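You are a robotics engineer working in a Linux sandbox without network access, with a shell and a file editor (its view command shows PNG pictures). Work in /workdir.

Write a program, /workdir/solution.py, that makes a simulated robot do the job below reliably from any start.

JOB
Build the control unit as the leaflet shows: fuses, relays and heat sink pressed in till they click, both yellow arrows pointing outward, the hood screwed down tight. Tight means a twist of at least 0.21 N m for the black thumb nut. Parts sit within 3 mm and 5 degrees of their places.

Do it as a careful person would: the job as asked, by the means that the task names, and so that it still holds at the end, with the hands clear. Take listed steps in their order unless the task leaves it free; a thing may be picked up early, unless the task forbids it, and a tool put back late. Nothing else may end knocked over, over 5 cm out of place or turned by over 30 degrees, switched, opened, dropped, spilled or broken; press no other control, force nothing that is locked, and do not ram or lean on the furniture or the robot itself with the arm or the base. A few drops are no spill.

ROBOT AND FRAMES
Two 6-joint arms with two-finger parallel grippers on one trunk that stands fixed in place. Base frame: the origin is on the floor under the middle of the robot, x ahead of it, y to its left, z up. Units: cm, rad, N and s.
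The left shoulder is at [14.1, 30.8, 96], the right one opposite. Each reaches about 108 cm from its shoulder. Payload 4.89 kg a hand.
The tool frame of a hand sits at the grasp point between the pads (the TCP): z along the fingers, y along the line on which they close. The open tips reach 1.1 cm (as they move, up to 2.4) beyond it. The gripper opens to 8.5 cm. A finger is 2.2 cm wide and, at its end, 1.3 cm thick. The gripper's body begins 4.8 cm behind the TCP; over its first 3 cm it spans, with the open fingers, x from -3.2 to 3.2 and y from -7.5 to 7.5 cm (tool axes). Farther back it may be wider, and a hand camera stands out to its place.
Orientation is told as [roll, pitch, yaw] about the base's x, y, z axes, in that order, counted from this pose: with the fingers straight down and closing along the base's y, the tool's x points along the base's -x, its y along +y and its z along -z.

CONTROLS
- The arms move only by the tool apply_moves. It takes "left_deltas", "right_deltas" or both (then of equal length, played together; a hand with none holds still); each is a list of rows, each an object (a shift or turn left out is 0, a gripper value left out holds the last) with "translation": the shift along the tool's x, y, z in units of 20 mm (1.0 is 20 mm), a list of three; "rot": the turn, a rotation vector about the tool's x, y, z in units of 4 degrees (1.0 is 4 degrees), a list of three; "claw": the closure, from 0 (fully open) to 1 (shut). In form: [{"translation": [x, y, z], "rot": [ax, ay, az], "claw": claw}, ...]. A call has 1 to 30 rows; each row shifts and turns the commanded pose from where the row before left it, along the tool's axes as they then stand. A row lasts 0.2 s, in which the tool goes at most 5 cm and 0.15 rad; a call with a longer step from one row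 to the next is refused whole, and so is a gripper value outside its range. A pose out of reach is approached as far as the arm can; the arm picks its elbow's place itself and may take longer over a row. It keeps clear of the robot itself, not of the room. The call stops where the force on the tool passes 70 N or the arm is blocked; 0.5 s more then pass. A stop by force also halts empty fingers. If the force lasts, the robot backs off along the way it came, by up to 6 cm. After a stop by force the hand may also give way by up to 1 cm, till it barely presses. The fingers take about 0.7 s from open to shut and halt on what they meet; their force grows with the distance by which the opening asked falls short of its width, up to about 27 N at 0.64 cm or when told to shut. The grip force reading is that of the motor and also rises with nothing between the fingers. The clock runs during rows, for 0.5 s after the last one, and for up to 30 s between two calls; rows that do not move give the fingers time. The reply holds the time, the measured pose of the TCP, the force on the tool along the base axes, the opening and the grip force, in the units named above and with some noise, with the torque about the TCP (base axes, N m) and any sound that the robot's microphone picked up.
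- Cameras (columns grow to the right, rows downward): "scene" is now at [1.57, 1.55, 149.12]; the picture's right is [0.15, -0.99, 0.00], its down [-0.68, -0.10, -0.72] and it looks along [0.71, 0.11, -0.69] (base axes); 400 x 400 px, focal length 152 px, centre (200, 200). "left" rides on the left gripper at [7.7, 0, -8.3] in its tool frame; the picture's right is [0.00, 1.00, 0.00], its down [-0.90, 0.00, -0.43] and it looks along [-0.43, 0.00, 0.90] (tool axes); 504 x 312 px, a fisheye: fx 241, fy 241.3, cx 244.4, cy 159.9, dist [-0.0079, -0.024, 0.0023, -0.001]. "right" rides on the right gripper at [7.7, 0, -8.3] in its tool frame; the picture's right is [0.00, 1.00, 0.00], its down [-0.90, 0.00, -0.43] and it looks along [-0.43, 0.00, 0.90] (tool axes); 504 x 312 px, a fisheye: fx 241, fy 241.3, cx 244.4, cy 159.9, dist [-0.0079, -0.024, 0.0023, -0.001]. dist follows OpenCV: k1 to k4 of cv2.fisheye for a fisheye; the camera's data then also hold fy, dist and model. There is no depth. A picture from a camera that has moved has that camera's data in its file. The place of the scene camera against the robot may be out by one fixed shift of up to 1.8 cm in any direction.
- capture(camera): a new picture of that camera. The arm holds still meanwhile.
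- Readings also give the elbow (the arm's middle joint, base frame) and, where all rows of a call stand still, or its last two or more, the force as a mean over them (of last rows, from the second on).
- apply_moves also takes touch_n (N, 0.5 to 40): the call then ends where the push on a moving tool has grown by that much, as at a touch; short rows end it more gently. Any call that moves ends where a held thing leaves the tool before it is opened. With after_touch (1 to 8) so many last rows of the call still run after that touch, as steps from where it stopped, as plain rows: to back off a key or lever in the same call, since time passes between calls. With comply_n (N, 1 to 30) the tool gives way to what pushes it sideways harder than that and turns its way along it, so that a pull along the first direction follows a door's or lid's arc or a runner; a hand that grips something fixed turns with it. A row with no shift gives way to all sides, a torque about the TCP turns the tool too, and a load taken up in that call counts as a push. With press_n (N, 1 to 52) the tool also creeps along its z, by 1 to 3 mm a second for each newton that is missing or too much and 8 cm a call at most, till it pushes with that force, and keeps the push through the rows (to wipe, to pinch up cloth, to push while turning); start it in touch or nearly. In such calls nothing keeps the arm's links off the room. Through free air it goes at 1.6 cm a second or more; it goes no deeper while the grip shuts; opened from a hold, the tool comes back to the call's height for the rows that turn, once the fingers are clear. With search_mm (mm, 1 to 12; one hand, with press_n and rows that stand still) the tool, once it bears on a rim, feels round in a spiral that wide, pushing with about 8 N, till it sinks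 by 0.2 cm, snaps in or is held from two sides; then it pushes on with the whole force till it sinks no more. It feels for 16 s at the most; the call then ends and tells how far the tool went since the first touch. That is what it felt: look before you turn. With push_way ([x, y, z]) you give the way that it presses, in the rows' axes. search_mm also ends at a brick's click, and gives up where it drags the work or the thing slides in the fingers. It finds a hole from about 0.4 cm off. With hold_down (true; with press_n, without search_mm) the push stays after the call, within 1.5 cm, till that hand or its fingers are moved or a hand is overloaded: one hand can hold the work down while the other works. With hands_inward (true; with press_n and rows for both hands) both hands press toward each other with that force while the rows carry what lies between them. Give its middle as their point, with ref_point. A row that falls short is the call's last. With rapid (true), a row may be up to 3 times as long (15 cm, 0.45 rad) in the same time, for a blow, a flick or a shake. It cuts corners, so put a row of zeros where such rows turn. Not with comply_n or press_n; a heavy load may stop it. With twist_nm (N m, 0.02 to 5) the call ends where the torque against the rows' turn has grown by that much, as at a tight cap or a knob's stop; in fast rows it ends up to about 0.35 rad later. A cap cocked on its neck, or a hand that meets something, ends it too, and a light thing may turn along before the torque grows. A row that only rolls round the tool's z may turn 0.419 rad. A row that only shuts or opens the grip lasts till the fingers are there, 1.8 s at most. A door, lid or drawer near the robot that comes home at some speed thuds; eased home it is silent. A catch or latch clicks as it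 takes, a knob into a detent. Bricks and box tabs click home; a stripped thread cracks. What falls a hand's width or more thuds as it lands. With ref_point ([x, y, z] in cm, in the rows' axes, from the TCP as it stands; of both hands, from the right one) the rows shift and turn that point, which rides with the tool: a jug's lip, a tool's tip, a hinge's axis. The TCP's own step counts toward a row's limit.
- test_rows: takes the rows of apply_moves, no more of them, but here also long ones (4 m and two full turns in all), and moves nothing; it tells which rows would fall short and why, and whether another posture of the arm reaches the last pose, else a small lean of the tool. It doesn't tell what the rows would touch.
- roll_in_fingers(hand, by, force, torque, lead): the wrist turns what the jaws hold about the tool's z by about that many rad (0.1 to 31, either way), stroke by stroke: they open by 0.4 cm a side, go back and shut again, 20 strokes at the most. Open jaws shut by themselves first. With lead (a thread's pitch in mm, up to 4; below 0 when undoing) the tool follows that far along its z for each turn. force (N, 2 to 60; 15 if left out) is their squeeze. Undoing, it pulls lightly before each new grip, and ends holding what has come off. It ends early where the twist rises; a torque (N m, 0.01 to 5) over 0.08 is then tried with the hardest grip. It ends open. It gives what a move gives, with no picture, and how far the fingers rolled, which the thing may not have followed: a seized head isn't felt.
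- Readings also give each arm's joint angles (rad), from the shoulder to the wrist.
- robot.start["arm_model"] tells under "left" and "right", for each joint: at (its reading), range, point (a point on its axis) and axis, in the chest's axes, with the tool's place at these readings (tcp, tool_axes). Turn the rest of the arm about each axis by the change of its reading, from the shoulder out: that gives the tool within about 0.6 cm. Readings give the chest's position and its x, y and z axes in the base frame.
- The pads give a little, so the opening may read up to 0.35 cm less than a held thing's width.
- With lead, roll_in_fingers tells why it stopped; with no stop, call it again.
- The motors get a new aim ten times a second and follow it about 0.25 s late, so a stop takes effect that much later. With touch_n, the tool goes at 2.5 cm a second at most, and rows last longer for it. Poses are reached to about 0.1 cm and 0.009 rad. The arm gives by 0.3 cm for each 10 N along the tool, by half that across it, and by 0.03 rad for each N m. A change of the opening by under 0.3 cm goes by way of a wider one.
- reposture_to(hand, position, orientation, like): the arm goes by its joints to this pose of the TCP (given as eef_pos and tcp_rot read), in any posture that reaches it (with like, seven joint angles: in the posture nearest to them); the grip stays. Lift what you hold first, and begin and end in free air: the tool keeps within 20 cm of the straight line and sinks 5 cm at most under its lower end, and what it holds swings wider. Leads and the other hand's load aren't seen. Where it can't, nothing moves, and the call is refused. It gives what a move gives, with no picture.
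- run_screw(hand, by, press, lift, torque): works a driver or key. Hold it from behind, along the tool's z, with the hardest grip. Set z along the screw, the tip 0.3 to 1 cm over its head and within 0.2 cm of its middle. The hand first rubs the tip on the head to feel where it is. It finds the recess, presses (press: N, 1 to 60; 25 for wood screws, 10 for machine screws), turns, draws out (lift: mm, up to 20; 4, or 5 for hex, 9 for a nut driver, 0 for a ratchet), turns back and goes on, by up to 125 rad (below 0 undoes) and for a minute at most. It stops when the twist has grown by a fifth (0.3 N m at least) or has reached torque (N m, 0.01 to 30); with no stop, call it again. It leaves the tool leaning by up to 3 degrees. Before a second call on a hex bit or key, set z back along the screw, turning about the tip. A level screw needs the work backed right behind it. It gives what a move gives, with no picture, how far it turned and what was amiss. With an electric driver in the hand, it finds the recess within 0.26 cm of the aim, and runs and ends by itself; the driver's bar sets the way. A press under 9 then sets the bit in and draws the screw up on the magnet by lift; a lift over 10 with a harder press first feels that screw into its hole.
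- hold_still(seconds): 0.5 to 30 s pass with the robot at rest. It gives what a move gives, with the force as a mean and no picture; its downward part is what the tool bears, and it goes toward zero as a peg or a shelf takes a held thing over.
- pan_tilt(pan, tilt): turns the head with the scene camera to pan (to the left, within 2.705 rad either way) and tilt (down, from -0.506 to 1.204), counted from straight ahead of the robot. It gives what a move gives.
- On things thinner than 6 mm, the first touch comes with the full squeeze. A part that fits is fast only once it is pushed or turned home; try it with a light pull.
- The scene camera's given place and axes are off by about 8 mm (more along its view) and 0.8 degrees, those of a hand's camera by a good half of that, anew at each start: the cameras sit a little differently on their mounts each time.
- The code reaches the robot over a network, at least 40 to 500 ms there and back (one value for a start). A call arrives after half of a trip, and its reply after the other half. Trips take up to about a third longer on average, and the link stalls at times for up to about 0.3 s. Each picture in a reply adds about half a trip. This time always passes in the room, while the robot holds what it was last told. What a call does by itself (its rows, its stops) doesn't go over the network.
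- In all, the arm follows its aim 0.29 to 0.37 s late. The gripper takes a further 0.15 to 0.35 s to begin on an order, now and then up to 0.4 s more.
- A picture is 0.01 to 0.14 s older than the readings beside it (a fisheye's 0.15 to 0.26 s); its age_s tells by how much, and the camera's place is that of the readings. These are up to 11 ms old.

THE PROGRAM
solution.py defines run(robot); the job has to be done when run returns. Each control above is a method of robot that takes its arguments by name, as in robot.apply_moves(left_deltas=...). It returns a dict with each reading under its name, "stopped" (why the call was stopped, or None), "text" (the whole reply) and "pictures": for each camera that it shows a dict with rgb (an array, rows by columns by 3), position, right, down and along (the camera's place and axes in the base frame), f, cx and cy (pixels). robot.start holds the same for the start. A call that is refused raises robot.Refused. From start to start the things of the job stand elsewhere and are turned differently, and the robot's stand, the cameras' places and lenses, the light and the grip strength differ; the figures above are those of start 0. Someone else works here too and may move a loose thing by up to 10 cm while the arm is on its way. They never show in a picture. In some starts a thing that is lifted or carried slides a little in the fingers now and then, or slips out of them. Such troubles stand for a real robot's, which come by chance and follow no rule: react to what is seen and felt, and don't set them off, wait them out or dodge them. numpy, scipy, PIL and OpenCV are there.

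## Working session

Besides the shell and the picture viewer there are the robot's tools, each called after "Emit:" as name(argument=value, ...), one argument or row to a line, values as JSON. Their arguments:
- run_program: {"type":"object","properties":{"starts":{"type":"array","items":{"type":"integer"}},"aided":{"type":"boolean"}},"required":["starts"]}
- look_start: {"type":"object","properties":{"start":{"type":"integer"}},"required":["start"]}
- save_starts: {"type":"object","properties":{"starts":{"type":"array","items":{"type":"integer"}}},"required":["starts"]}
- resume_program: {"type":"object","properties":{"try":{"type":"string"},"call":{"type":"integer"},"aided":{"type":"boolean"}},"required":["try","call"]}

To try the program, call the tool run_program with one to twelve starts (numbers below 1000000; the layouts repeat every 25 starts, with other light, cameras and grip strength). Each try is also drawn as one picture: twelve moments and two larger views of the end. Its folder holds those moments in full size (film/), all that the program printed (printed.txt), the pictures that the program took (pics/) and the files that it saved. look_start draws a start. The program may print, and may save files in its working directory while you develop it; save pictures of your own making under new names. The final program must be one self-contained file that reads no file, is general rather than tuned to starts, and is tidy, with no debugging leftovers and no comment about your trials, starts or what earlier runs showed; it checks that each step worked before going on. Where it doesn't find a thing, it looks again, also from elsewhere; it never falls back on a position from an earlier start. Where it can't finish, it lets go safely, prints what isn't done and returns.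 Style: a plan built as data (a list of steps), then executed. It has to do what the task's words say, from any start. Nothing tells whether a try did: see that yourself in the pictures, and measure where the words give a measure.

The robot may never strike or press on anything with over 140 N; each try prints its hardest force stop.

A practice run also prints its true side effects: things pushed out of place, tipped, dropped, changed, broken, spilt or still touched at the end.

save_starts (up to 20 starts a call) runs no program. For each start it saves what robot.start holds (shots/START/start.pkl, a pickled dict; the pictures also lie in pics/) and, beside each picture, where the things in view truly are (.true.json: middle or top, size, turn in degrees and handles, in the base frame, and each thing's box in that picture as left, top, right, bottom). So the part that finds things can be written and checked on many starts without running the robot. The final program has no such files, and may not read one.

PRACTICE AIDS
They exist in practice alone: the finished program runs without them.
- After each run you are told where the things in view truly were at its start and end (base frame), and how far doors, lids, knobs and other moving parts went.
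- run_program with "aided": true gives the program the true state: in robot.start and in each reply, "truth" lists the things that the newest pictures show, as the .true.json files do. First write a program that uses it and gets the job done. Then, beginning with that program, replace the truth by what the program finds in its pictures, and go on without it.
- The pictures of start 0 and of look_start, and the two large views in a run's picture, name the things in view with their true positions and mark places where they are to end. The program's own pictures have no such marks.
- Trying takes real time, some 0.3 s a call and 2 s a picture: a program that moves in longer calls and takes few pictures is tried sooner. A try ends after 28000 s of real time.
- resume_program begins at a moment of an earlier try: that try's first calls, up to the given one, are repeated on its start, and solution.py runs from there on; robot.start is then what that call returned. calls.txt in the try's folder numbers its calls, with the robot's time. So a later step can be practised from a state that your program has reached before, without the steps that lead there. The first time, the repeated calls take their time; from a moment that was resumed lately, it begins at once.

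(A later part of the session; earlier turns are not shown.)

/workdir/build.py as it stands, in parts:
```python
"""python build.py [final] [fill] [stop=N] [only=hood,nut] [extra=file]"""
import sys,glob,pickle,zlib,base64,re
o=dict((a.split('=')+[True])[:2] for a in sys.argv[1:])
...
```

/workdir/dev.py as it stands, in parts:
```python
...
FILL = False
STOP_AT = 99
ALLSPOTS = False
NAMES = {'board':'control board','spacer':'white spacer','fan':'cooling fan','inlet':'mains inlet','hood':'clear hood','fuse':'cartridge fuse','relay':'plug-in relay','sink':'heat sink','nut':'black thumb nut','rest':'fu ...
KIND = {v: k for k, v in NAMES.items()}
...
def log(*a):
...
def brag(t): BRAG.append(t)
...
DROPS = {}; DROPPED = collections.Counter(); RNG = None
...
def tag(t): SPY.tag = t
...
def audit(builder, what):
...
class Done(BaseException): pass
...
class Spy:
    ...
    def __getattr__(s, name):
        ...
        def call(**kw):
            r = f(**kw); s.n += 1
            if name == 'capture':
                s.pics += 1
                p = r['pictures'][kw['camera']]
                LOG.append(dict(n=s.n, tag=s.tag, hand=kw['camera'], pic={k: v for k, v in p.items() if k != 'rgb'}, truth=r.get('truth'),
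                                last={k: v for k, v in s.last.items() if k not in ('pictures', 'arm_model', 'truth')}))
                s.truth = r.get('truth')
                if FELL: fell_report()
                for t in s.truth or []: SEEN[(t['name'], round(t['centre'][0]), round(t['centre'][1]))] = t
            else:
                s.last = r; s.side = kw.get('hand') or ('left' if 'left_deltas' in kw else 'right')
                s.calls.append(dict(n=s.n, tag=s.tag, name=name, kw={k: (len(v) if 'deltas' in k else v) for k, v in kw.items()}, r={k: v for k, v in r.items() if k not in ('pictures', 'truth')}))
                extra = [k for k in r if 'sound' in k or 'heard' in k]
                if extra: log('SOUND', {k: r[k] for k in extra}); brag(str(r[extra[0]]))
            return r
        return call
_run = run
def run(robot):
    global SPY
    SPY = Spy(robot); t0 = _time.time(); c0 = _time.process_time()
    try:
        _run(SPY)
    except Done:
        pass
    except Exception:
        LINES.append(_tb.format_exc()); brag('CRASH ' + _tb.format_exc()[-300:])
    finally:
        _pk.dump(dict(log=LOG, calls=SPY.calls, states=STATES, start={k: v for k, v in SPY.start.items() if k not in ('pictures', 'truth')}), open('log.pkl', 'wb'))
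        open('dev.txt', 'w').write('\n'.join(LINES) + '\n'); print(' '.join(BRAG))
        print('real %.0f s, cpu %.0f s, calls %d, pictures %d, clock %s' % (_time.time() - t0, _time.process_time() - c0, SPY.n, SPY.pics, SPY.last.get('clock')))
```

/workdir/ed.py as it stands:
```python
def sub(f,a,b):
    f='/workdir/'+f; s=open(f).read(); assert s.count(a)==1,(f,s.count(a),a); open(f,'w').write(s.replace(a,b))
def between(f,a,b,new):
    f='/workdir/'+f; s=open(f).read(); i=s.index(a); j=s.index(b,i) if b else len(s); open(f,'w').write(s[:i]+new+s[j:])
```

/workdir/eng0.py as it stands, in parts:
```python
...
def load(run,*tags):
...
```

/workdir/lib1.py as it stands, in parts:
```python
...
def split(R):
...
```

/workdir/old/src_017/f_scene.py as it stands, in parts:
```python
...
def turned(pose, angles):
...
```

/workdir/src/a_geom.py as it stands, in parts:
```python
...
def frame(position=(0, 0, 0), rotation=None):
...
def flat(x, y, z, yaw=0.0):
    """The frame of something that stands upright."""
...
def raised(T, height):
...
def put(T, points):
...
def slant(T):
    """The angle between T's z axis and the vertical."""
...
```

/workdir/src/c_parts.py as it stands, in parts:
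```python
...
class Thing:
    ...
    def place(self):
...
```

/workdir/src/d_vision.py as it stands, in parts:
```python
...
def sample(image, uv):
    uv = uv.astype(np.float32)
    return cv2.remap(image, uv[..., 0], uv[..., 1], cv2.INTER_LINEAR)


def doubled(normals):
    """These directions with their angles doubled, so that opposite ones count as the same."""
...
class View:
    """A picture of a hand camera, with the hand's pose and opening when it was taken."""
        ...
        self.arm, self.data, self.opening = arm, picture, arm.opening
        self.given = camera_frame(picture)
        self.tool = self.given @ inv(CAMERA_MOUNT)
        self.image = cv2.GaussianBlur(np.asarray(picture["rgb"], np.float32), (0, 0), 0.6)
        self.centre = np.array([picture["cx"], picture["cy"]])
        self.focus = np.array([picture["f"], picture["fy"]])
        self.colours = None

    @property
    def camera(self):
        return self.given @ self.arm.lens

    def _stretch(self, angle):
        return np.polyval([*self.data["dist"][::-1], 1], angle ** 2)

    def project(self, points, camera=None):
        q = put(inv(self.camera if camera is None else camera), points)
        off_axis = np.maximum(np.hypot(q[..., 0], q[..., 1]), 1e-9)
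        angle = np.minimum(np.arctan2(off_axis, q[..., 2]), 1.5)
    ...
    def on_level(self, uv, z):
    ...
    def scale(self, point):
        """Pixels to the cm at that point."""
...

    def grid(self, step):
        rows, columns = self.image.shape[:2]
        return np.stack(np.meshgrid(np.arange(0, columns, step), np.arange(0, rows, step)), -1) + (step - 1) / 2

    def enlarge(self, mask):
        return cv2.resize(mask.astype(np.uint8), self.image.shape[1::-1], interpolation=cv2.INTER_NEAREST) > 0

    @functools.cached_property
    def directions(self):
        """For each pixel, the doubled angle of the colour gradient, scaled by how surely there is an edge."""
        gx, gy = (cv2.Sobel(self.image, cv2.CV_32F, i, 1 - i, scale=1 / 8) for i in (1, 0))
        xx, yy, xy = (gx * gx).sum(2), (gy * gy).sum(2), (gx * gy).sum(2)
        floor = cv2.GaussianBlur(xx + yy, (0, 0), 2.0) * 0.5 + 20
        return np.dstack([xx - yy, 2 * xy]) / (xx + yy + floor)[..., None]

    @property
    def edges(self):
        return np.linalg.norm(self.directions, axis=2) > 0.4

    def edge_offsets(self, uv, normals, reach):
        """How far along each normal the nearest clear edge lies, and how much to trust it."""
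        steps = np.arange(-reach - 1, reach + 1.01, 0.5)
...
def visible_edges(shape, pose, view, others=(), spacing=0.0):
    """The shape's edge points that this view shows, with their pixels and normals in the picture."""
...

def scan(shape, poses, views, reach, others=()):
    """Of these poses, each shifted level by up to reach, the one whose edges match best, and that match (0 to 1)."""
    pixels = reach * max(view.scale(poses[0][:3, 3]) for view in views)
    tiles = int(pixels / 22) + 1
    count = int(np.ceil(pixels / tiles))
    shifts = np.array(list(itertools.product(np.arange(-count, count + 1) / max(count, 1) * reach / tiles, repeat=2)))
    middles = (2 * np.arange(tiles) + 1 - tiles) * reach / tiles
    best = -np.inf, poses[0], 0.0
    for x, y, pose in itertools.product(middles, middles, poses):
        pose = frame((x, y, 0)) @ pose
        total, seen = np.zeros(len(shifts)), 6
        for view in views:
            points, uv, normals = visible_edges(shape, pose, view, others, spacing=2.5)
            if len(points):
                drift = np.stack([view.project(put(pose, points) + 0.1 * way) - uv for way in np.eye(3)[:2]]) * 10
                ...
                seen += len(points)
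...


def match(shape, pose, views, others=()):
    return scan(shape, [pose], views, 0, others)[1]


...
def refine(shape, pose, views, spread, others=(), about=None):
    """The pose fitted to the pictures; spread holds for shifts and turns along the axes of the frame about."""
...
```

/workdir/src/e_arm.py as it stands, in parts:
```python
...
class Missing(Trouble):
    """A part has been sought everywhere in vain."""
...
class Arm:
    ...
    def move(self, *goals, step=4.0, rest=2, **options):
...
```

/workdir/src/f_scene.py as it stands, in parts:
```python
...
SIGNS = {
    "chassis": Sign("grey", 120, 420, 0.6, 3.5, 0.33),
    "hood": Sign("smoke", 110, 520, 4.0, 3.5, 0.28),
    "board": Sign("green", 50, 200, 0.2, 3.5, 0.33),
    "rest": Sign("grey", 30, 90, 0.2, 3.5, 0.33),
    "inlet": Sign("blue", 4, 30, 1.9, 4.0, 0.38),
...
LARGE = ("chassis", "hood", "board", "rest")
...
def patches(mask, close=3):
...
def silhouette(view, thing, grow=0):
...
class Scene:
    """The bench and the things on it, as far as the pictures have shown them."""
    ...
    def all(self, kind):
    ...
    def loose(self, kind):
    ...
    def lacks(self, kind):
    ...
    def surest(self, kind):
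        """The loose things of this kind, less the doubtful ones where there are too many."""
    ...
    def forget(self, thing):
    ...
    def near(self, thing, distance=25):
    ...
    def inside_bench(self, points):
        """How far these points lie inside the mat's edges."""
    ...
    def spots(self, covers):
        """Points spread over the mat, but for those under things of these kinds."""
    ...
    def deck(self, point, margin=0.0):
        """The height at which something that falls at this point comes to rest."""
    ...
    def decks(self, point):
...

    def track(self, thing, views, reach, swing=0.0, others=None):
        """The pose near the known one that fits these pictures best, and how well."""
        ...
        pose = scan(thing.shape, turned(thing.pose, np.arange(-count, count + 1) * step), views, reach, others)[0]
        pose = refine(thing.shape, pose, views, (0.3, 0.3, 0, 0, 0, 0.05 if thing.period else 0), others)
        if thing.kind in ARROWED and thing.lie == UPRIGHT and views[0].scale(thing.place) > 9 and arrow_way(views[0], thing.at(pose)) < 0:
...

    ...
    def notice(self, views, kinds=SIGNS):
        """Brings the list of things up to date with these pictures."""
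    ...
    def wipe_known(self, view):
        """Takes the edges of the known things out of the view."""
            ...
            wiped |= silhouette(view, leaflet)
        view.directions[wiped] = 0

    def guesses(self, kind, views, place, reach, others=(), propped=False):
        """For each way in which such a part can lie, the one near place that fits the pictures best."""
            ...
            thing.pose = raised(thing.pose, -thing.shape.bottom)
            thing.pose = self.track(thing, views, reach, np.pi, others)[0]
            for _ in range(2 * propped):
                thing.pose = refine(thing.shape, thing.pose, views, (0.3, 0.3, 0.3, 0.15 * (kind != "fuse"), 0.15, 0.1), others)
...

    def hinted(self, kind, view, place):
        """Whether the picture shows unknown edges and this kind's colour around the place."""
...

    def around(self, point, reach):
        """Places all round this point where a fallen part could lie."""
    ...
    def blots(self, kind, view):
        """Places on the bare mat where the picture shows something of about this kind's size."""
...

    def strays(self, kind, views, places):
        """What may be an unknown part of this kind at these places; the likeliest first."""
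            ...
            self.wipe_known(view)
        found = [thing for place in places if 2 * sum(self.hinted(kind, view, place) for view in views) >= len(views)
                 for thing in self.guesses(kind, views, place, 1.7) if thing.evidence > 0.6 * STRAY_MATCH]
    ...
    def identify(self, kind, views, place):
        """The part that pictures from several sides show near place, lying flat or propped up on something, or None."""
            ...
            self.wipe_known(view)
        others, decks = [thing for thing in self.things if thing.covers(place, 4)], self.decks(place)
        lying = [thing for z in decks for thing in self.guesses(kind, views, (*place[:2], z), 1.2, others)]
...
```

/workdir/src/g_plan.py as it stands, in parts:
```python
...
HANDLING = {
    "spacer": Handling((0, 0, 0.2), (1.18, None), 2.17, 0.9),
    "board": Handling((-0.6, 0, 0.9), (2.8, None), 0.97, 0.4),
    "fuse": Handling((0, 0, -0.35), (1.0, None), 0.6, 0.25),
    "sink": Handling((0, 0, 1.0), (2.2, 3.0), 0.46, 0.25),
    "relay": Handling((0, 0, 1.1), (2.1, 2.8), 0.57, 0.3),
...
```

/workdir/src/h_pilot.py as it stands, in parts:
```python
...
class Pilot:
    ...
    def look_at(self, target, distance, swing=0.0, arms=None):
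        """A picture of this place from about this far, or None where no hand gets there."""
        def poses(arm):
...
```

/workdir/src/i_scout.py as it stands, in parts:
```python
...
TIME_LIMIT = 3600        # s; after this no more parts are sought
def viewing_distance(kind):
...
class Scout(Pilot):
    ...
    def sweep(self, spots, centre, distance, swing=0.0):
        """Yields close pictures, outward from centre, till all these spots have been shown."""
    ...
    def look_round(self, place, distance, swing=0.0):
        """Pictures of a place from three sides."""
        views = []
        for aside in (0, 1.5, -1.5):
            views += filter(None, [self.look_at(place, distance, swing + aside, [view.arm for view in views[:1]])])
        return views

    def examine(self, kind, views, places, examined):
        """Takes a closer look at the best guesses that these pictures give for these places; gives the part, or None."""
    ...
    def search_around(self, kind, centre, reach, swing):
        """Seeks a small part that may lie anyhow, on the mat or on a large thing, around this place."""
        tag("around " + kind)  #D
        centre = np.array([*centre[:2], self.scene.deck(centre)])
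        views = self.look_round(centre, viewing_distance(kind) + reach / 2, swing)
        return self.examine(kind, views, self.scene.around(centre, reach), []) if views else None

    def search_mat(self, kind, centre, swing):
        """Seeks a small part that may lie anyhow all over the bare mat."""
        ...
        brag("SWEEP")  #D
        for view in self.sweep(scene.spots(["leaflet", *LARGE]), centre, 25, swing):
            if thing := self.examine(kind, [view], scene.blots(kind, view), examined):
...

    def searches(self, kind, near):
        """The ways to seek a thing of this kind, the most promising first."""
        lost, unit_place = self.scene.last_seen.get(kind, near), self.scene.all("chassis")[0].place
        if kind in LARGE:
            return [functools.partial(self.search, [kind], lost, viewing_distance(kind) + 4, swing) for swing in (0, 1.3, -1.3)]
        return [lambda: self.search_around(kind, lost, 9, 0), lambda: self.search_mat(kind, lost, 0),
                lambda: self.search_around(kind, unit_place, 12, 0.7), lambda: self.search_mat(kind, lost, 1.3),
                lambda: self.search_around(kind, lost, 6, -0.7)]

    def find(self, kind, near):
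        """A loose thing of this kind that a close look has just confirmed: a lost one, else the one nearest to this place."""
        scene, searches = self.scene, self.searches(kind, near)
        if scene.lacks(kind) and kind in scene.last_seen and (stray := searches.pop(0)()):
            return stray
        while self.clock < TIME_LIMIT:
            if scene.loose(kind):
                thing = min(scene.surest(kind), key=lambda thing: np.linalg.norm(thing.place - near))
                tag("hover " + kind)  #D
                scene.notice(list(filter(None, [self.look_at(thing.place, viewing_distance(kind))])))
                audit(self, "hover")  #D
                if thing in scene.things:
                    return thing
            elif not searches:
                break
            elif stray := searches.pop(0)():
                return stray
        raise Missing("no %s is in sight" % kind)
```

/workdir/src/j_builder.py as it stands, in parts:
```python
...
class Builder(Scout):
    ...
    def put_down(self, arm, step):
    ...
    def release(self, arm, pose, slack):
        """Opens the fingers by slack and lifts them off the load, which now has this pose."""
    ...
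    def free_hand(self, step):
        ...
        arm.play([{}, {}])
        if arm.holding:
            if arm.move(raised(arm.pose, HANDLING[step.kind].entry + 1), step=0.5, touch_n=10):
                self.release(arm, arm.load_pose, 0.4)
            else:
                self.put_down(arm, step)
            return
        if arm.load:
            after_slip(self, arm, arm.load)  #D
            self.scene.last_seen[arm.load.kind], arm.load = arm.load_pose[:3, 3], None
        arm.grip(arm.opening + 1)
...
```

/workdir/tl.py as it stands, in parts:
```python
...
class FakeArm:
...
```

```bash
cd /workdir; python - <<'E'
from ed import *
between('src/i_scout.py','    def searches(',None,'''    def searches(self, kind, near):
        """The ways to seek a thing of this kind, the most promising first."""
        lost, chassis = self.scene.last_seen.get(kind, near), self.scene.all("chassis")[0]
        standing = [functools.partial(self.search, [kind], lost, viewing_distance(kind) + 4, swing) for swing in (0, 1.3, -1.3)]
        fallen = [lambda: self.search_around(kind, lost, 9, 0), lambda: self.search_mat(kind, lost, 0),
                  lambda: self.search_around(kind, chassis.place, 12, 0.7), lambda: self.search_mat(kind, lost, 1.3)]
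        if kind in LARGE:
            return standing
        return fallen + standing[:1] if kind in self.scene.last_seen else standing[:2] + fallen[1:]

    def find(self, kind, near):
        """A loose thing of this kind that a close look has just confirmed: a lost one, else the one nearest to this place."""
        scene, searches = self.scene, self.searches(kind, near)
        for number in range(16):
            if self.clock > TIME_LIMIT:
                break
            if searches and (not scene.loose(kind) or number == 0 and scene.lacks(kind) and kind in scene.last_seen):
                if stray := searches.pop(0)():
                    return stray
            elif scene.loose(kind):
                thing = min(scene.surest(kind), key=lambda thing: np.linalg.norm(thing.place - near))
                tag("hover " + kind)  #D
                scene.notice(list(filter(None, [self.look_at(thing.place, viewing_distance(kind))])))
                audit(self, "hover")  #D
                if thing in scene.things:
                    return thing
        raise Missing("no %s is in sight" % kind)
''')
sub('src/j_builder.py','''        if arm.holding:
            if arm.move(raised(arm.pose, HANDLING[step.kind].entry + 1), step=0.5, touch_n=10):
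                self.release(arm, arm.load_pose, 0.4)
            else:
                self.put_down(arm, step)
            return
''','''        if arm.holding:
            thing = arm.load
            if arm.move(raised(arm.pose, HANDLING[step.kind].entry + 1), step=0.5, touch_n=10):
                self.release(arm, arm.load_pose, 0.4)
            else:
                self.put_down(arm, step)
            self.scene.forget(thing)
            return
''')
sub('dev.py','''            r = f(**kw); s.n += 1
''','''            if _time.time() - T0 > WALL: brag('WALL-LIMIT'); raise Done()
            r = f(**kw); s.n += 1
''')
sub('dev.py','''STOP_AT = 99
''','''STOP_AT = 99
WALL = 1900; T0 = _time.time(); EXPS = {}
''')
sub('dev.py','''    global SPY
    SPY = Spy(robot);''','''    global SPY, STOP_AT, ONLY, DROPS, T0
    T0 = _time.time()
    e = EXPS.get(_key(robot.start))
    if e: STOP_AT, ONLY, DROPS = e.get('stop', 99), e.get('only'), e.get('drops', {}); brag(str(e))
    SPY = Spy(robot);''')
sub('dev.py','''_run = run
''','''def _key(s): return str([round(v, 1) for v in list(s['left_joint angles'][:2]) + list(s['right_joint angles'][:2]) + list(s['head pan, tilt'])] + [round(v) for v in list(s['left_eef_pos']) + list(s['right_eef_pos'])])
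_run = run
''')
sub('build.py','''    s+=d
''','''    if o.get('wall'): d=d.replace('WALL = 1900','WALL = '+o['wall'])
    if o.get('exp'):
        exec([l for l in d.split('\\n') if l.startswith('def _key')][0]); E={}
        for n,e in eval(open(o['exp']).read()).items():
            fs=glob.glob('/workdir/runs/*_start%d/log.pkl'%n)
            st=pickle.load(open(fs[-1],'rb'))['start'] if fs else pickle.load(open('/workdir/shots/%d/start.pkl'%n,'rb'))
            assert _key(st) not in E,n
            E[_key(st)]=e; print(n,_key(st))
        d=d.replace('EXPS = {}','EXPS = %r'%E)
    s+=d
''')
E
for k in spacer fuse nut sink relay inlet fan hood board; do echo -n "$k: "; grep -h "close $k\] close look" runs/01[7-9]*/dev.txt runs/020*/dev.txt | awk '{print $7}' | sort -n | awk '{a[NR]=$1} END{print NR, a[1],a[2],a[3],a[4],a[5],a[6],a[int(NR/10)+1],a[int(NR/2)],a[NR]}'; done; ls runs | grep -o "start[0-9]*" | sort -u | tr '\n' ' '; python - <<'E'
import pickle,glob
for f in sorted(glob.glob('/workdir/runs/*_start1[01][0-9]/log.pkl')+glob.glob('/workdir/runs/*_start12[5-9]/log.pkl'))[-14:]:
    s=pickle.load(open(f,'rb'))['start']; print(f[14:26],s['left_eef_pos'],s['right_eef_pos'],s['head pan, tilt'])
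E
```

```text
spacer: 163 0.043 0.061 0.081 0.172 0.182 0.183 0.346 0.498 0.637
fuse: 48 0.169 0.178 0.186 0.191 0.197 0.204 0.197 0.433 0.488
nut: 41 0.527 0.573 0.578 0.580 0.583 0.593 0.583 0.628 0.679
sink: 20 0.014 0.566 0.578 0.593 0.593 0.593 0.578 0.621 0.668
relay: 43 0.035 0.605 0.624 0.641 0.644 0.646 0.644 0.675 0.727
inlet: 23 0.669 0.672 0.673 0.682 0.684 0.688 0.673 0.698 0.731
fan: 21 0.689 0.702 0.707 0.725 0.726 0.733 0.707 0.741 0.769
hood: 20 0.623 0.632 0.633 0.639 0.640 0.642 0.633 0.656 0.696
board: 20 0.627 0.637 0.637 0.646 0.652 0.656 0.637 0.679 0.705
start1 start100 start101 start102 start103 start104 start105 start106 start107 start108 start109 start110 start111 start112 start113 start114 start115 start116 start117 start118 start119 start120 start121 start122 start123 start125 start126 start127 start128 start129 start13 start130 start131 start132 start133 start134 start135 start136 start140 start141 start17 start2 start30 start4 start5 start6 start7 017_start118 [64.29, 6.81, 101.01] [56.04, -48.17, 98.65] [-0.204, 0.627]
017_start119 [51.64, 48.85, 99.1] [61.53, -5.01, 97.86] [0.072, 0.775]
018_start127 [56.02, 1.78, 101.92] [52.89, -49.59, 105.44] [-0.199, 0.923]
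019_start101 [52.55, 41.42, 100.33] [64.17, -8.03, 98.56] [0.073, 0.66]
019_start107 [49.39, 39.87, 105.32] [56.03, 1.95, 104.06] [0.201, 0.853]
019_start114 [55.99, -2.57, 104.87] [49.31, -43.21, 104.94] [-0.291, 0.833]
019_start125 [45.16, 47.84, 107.11] [56.02, 2.34, 100.2] [0.236, 0.665]
019_start126 [60.2, 45.32, 98.13] [63.37, -10.65, 99.06] [0.22, 0.833]
019_start127 [56.02, 1.78, 101.92] [52.89, -49.59, 105.44] [-0.199, 0.923]
019_start128 [42.49, 49.33, 105.06] [47.31, 3.53, 107.25] [0.276, 0.661]
020_start100 [39.72, 51.68, 101.15] [55.69, 6.19, 104.05] [0.304, 0.745]
020_start102 [62.69, -0.42, 100.71] [40.42, -46.14, 98.88] [-0.349, 0.867]
020_start103 [35.06, 48.17, 101.75] [55.36, 8.89, 98.85] [0.305, 0.798]
020_start114 [55.99, -2.57, 104.87] [49.31, -43.21, 104.94] [-0.291, 0.833]
```

```bash
cd /workdir; grep -h "close spacer\] close look" runs/01[7-9]*/dev.txt | awk '{print $7}' | sort -n | head -20 | tr '\n' ' '; cat > exp.txt <<'E'
{141: dict(stop=10), 
 103: dict(stop=7, drops=dict(spacer=1, fuse=1)), 104: dict(stop=7, drops=dict(spacer=1, fuse=1)),
 105: dict(only=['inlet','fan','hood','nut'], drops=dict(inlet=1, nut=1)), 106: dict(only=['inlet','fan','hood','nut'], drops=dict(fan=1, nut=1, hood=1)),
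 108: dict(stop=10, drops=dict(fuse=1, sink=1, board=1)), 109: dict(stop=10, drops=dict(fuse=1, relay=1))}
E
sed -i 's/141: dict(stop=10), //' exp.txt; python build.py exp=exp.txt && python - <<'E'
from tl import *
import json
# offline smoke test of the new stray code on the toppled sink of start 141
def V(n):
    f=glob.glob('runs/021_start141/pics/%d_*.png'%n)[0]; p=json.load(open(f[:-3]+'json')); p['rgb']=cv2.imread(f)[...,::-1].copy(); return View(FakeArm(),p)
d=pickle.load(open('runs/019_start114/log.pkl','rb')); st=d['states'][7]
sc=Scene(st['bench'],st['size']); sc.level=74
for k,p in (('chassis',flat(73.3,-38.4,74,-np.pi/4)),('hood',flat(104.6,-42.9,74,np.radians(128))),('nut',flat(89.1,-33.3,74)),('nut',flat(102.9,-66.9,74)),('inlet',flat(91.5,-65.4,74,np.radians(48))),('fan',flat(85.5,-67.2,74,np.radians(-12)))): sc.things.append(Thing(k,p))
for n in (290,308,310):
    v=V(n); t=time.time(); b=sc.blots('sink',v); print(n,np.round(b,1).tolist(),[(round(s.evidence,2),s.lie,s.place.round(1)) for s in sc.strays('sink',[v],b)[:3]],time.time()-t)
vs=[V(n) for n in (310,312,315)]; t=time.time(); c=sc.strays('sink',vs,sc.around(np.array([96,-55,74.]),9)); print([(round(s.evidence,2),s.lie,s.place.round(1)) for s in c[:4]],time.time()-t)
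t=time.time(); s=sc.identify('sink',vs,c[0].place); print(s.evidence,s.lie,slant(s.pose),time.time()-t)
E
```

```text
0.043 0.061 0.081 0.320 0.335 0.340 0.346 0.352 0.373 0.383 0.401 0.402 0.404 0.410 0.414 0.417 0.418 0.433 0.433 0.435 103 [-0.7, -0.6, 0.6, 0.5, 0.3, 0.8, 35, 48, 102, 55, 9, 99]
104 [-0.4, -0.2, 0.5, 0.4, 0.2, 0.8, 48, 44, 101, 56, 2, 99]
105 [-0.5, -0.0, 0.4, 0.2, 0.2, 0.8, 54, 53, 105, 55, -9, 106]
106 [-0.3, -0.0, 0.4, 0.4, 0.1, 0.6, 54, 41, 106, 61, -4, 101]
108 [-0.6, -0.3, 0.4, 0.3, 0.2, 0.8, 43, 49, 105, 56, -5, 109]
109 [0.4, 0.3, -0.3, 0.2, -0.3, 0.9, 56, 7, 104, 64, -49, 104]
2046 lines
Still running in the background as job /tmp/bash_jobs.1000/6c51f5e3615e (pid 1759).
```

```bash
cd /workdir; kill -- -$(cat /tmp/bash_jobs.1000/6c51f5e3615e/pid); cat > t9.py <<'E'
from tl import *
import json
def V(n):
    f=glob.glob('runs/021_start141/pics/%d_*.png'%n)[0]; p=json.load(open(f[:-3]+'json')); p['rgb']=cv2.imread(f)[...,::-1].copy(); return View(FakeArm(),p)
d=pickle.load(open('runs/019_start114/log.pkl','rb')); st=d['states'][7]
sc=Scene(st['bench'],st['size']); sc.level=74
for k,p in (('chassis',flat(73.3,-38.4,74,-np.pi/4)),('hood',flat(104.6,-42.9,74,np.radians(128))),('nut',flat(89.1,-33.3,74)),('nut',flat(102.9,-66.9,74)),('inlet',flat(91.5,-65.4,74,np.radians(48))),('fan',flat(85.5,-67.2,74,np.radians(-12)))): sc.things.append(Thing(k,p))
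E
timeout 100 python -u - <<'E'
from t9 import *
import cProfile,pstats
for n in (290,310):
    v=V(n); t=time.time(); b=sc.blots('sink',v); print(n,np.round(b,1).tolist(),time.time()-t,[sc.hinted('sink',v,p) for p in b])
vs=[V(n) for n in (310,312,315)]
for v in vs: sc.wipe_known(v)
P=sc.around(np.array([96,-55,74.]),9); print(len(P),sum(2*sum(sc.hinted('sink',v,p) for v in vs)>=3 for p in P))
pr=cProfile.Profile(); pr.enable(); g=sc.guesses('sink',vs,np.array([98.2,-55.4,74]),1.7); pr.disable(); print([(round(s.evidence,2),s.lie,s.place.round(1)) for s in g])
pstats.Stats(pr).sort_stats('tottime').print_stats(8)
E
```

```text
290 [[85.4, -40.0, 74.0], [89.8, -31.4, 74.0], [87.5, -63.3, 74.0], [92.5, -37.9, 74.0], [93.5, -63.0, 74.0], [94.0, -40.7, 74.0], [98.3, -55.2, 74.0], [96.8, -44.3, 74.0], [101.7, -64.5, 74.0], [105.9, -25.5, 74.0], [103.3, -13.9, 74.0], [102.3, -29.7, 74.0], [112.5, -81.8, 74.0]] 0.5993435382843018 [np.True_, np.True_, np.False_, np.True_, np.False_, np.True_, np.False_, np.True_, np.False_, np.True_, np.False_, np.True_, np.False_]
310 [[80.3, -64.2, 74.0], [81.2, -66.0, 74.0], [83.3, -67.4, 74.0], [87.9, -63.3, 74.0], [93.2, -35.0, 74.0], [87.8, -67.9, 74.0], [93.4, -63.8, 74.0], [97.6, -54.8, 74.0], [118.1, -25.2, 74.0], [104.0, -65.0, 74.0]] 0.894425630569458 [np.False_, np.False_, np.True_, np.True_, np.True_, np.True_, np.True_, np.True_, np.False_, np.False_]
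54 19
[(np.float64(0.08), Lie(spin=0, tip=0), array([ 97.7, -55.7,  74. ])), (np.float64(0.18), Lie(spin=0, tip=1.5707963267948966), array([ 97.8, -55.5,  74. ])), (np.float64(0.21), Lie(spin=1.5707963267948966, tip=1.5707963267948966), array([ 98.1, -55.4,  74. ])), (np.float64(0.41), Lie(spin=0, tip=3.141592653589793), array([ 98.1, -55.6,  74. ]))]
         423396 function calls in 29.822 seconds

   Ordered by: internal time
   List reduced from 158 to 8 due to restriction <8>

   ncalls  tottime  percall  cumtime  percall filename:lineno(function)
     1014    8.964    0.009    8.964    0.009 {remap}
       12    6.772    0.564   29.305    2.442 /workdir/src/d_vision.py:127(scan)
     6838    1.979    0.000    1.979    0.000 {method 'astype' of 'numpy.ndarray' objects}
     1884    1.643    0.001    2.539    0.001 /workdir/src/b_shape.py:110(hides)
      942    0.700    0.001    6.471    0.007 /workdir/src/d_vision.py:110(visible_edges)
     3780    0.614    0.000    1.952    0.001 /workdir/src/d_vision.py:39(project)
    11334    0.545    0.000    0.567    0.000 /workdir/src/a_geom.py:52(put)

bash: kill: (-1759) - No such process
```

```bash
cd /workdir; python - <<'E'
from ed import *
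between('src/d_vision.py','def scan(','def match(','''def scan(shape, poses, views, reach, others=(), grain=1):
    """Of these poses, each shifted level by up to reach in steps of grain pixels, the best matching one and its match (0 to 1)."""
    pixels = reach * max(view.scale(poses[0][:3, 3]) for view in views)
    tiles = int(pixels / 22) + 1
    count = int(np.ceil(pixels / tiles / grain))
    shifts = np.float32(list(itertools.product(np.arange(-count, count + 1) / max(count, 1) * reach / tiles, repeat=2)))
    middles = (2 * np.arange(tiles) + 1 - tiles) * reach / tiles
    fields = [view.directions if grain == 1 else view.blurred for view in views]
    best = -np.inf, poses[0], 0.0
    for x, y, pose in itertools.product(middles, middles, poses):
        pose = frame((x, y, 0)) @ pose
        total, seen = np.zeros(len(shifts)), 6
        for view, field in zip(views, fields):
            points, uv, normals = visible_edges(shape, pose, view, others, spacing=2.5 * grain)
            if len(points):
                drift = (view.project(put(pose, points) + 0.1 * np.eye(3)[:2, None]) - uv) * 10
                found = sample(field, np.float32(uv) + np.tensordot(shifts, np.float32(drift), 1))
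                total += found.reshape(len(shifts), -1) @ np.float32(doubled(normals)).ravel()
                seen += len(points)
        if total.max() / seen ** 0.5 > best[0]:
            best = total.max() / seen ** 0.5, frame((*shifts[total.argmax()], 0)) @ pose, total.max() / seen
    return best[1:]


''')
sub('src/d_vision.py','''    uv = uv.astype(np.float32)
    return cv2.remap(image, uv[..., 0], uv[..., 1], cv2.INTER_LINEAR)''','''    return cv2.remap(image, np.ascontiguousarray(uv, np.float32), None, cv2.INTER_LINEAR)''')
sub('src/d_vision.py','''    @property
    def edges(self):
''','''    @functools.cached_property
    def blurred(self):
        return cv2.GaussianBlur(self.directions, (0, 0), 1.0)

    @functools.cached_property
    def edges(self):
''')
between('src/f_scene.py','    def track(','        pose = refine(thing.shape, pose, views, (0.3','''    def locate(self, thing, views, reach, swing, others, grain=1):
        """The best matching of the poses within this reach and this turn of the known one."""
        step = 1.5 * grain / (max(view.scale(thing.place) for view in views) * np.hypot(*thing.shape.extent[:2]))
        count = int(np.ceil(min(swing, thing.period / 2) / step))
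        return scan(thing.shape, turned(thing.pose, np.arange(-count, count + 1) * step), views, reach, others, grain)[0]

    def track(self, thing, views, reach, swing=0.0, others=None):
        """The pose near the known one that fits these pictures best, and how well."""
        others = self.near(thing) if others is None else others
        pose = self.locate(thing, views, reach, swing, others)
''')
sub('src/f_scene.py','''            thing.pose = self.track(thing, views, reach, np.pi, others)[0]
''','''            thing.pose = self.locate(thing, views, reach, np.pi, others, 2.5)
            thing.pose = self.track(thing, views, 0.15, 0.08, others)[0]
''')
sub('src/f_scene.py','''        for view in views:
            self.wipe_known(view)
        found = [thing for place in places if''','''        found = [thing for place in places if''')
sub('src/f_scene.py','''        for view in views:
            self.wipe_known(view)
        others, decks''','''        others, decks''')
sub('src/f_scene.py','''        view.directions[wiped] = 0
''','''        view.directions[wiped] = 0
        return view
''')
sub('src/i_scout.py','''        """Pictures of a place from three sides."""''','''        """Pictures of a place from three sides, without the edges of the known things."""''')
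sub('src/i_scout.py','''[view.arm for view in views[:1]])])
        return views''','''[view.arm for view in views[:1]])])
        return [self.scene.wipe_known(view) for view in views]''')
sub('src/i_scout.py','''        for view in self.sweep(scene.spots(["leaflet", *LARGE]), centre, 25, swing):''','''        for view in map(scene.wipe_known, self.sweep(scene.spots(["leaflet", *LARGE]), centre, 25, swing)):''')
E
timeout 100 python -u - <<'E'
from t9 import *
import cProfile,pstats
vs=[V(n) for n in (310,312,315)]
for v in vs: sc.wipe_known(v)
pr=cProfile.Profile(); pr.enable(); g=sc.guesses('sink',vs,np.array([98.2,-55.4,74]),1.7); pr.disable(); print([(round(s.evidence,2),s.lie,s.place.round(1)) for s in g])
pstats.Stats(pr).sort_stats('tottime').print_stats(8)
for k in ('spacer','fuse','nut','relay','fan'):
    t=time.time(); g=sc.guesses(k,vs,np.array([98.2,-55.4,74]),1.7); print(k,time.time()-t)
E
```

```text
[(np.float64(0.08), Lie(spin=0, tip=0), array([ 98.1, -55.6,  74. ])), (np.float64(0.18), Lie(spin=0, tip=1.5707963267948966), array([ 97.8, -55.5,  74. ])), (np.float64(0.16), Lie(spin=1.5707963267948966, tip=1.5707963267948966), array([ 98.1, -55.7,  74. ])), (np.float64(0.41), Lie(spin=0, tip=3.141592653589793), array([ 98.1, -55.6,  74. ]))]
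         202145 function calls in 3.215 seconds

   Ordered by: internal time
   List reduced from 163 to 8 due to restriction <8>

   ncalls  tottime  percall  cumtime  percall filename:lineno(function)
      972    0.426    0.000    0.718    0.001 /workdir/src/b_shape.py:110(hides)
      558    0.336    0.001    0.336    0.001 {remap}
      486    0.234    0.000    2.046    0.004 /workdir/src/d_vision.py:113(visible_edges)
     1518    0.201    0.000    0.656    0.000 /workdir/src/d_vision.py:38(project)
     4986    0.164    0.000    0.171    0.000 /workdir/src/a_geom.py:52(put)
       16    0.158    0.010    2.823    0.176 /workdir/src/d_vision.py:130(scan)
     1944    0.157    0.000    0.169    0.000 /workdir/src/b_shape.py:107(_heights)


spacer 0.49893927574157715
fuse 0.6081390380859375
nut 2.6631624698638916
relay 2.930938720703125
fan 5.635149955749512
```

```bash
cd /workdir; python - <<'E'
from ed import *
between('src/f_scene.py','    def around(','    def strays(','''    def ledges(self, point, reach):
        """Places on and beside the large things all round this point, where a fallen part could lie."""
        points = [point + (x, y, 0) for x, y in itertools.product(np.arange(-reach, reach + 1, 3), repeat=2)]
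        return [np.array([*point[:2], z]) for point in points if self.deck(point, 2) > self.level for z in self.decks(point)]

    def blots(self, kind, view):
        """Places on the bare mat where the picture shows something of this kind's size and colour."""
        sign, colours, places = SIGNS[kind], self.colours(view), []
        bare = np.logical_and.reduce([colours["seen"]] + [~silhouette(view, thing, 2) for thing in self.things])
        for _, middle, labels, index in patches(view.edges & bare, 7):
            hull = cv2.convexHull(np.int32(np.argwhere(labels == index)[:, ::-1]))
            patch, place = cv2.fillConvexPoly(np.zeros(bare.shape, np.uint8), hull, 1) > 0, view.on_level(middle, self.level + 0.7)
            if (2 * sign.least < patch.sum() / view.scale(place) ** 2 < 2 * sign.most and colours[sign.colour][patch].mean() > 0.15
                    and self.inside_bench(place) > 0):
                places.append(place - (0, 0, 0.7))
        return places

''')
sub('src/i_scout.py','''        return self.examine(kind, views, self.scene.around(centre, reach), []) if views else None
''','''        examined, blots = [], [place for view in views for place in scene.blots(kind, view)]
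        return self.examine(kind, views, blots, examined) or self.examine(kind, views, scene.ledges(centre, reach), examined)
''')
sub('src/i_scout.py','''        centre = np.array([*centre[:2], self.scene.deck(centre)])
''','''        scene, centre = self.scene, np.array([*centre[:2], self.scene.deck(centre)])
''')
sub('src/f_scene.py','''if 2 * sum(self.hinted(kind, view, place) for view in views) >= len(views)''','''if sum(self.hinted(kind, view, place) for view in views) > len(views) / 2.5''')
E
timeout 100 python -u - <<'E'
from t9 import *
for n in (290,308,310,312,315):
    v=sc.wipe_known(V(n)); t=time.time(); b=sc.blots('sink',v); print(n,np.round(b,1).tolist(),time.time()-t,[sc.hinted('sink',v,p) for p in b])
E
python build.py exp=exp.txt | tail -1
```

```text
290 [[89.8, -31.4, 74.0], [87.5, -62.9, 74.0], [93.3, -62.6, 74.0], [98.2, -55.0, 74.0], [105.6, -25.6, 74.0]] 0.31163787841796875 [np.True_, np.False_, np.False_, np.False_, np.True_]
308 [[84.9, -39.5, 74.0], [91.0, -32.1, 74.0], [88.0, -64.2, 74.0], [93.3, -63.0, 74.0], [98.1, -54.7, 74.0], [104.1, -15.4, 74.0], [102.7, -64.6, 74.0]] 0.28955531120300293 [np.True_, np.True_, np.False_, np.False_, np.True_, np.False_, np.False_]
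310 [[91.3, -75.3, 74.0], [97.4, -54.8, 74.0]] 0.2714674472808838 [np.True_, np.True_]
312 [[102.3, -65.7, 74.0], [77.4, -49.0, 74.0], [97.5, -55.7, 74.0]] 0.23114800453186035 [np.True_, np.True_, np.True_]
315 [[84.9, -42.2, 74.0], [98.0, -54.9, 74.0], [92.0, -62.9, 74.0]] 0.23620223999023438 [np.True_, np.True_, np.True_]
2056 lines
```

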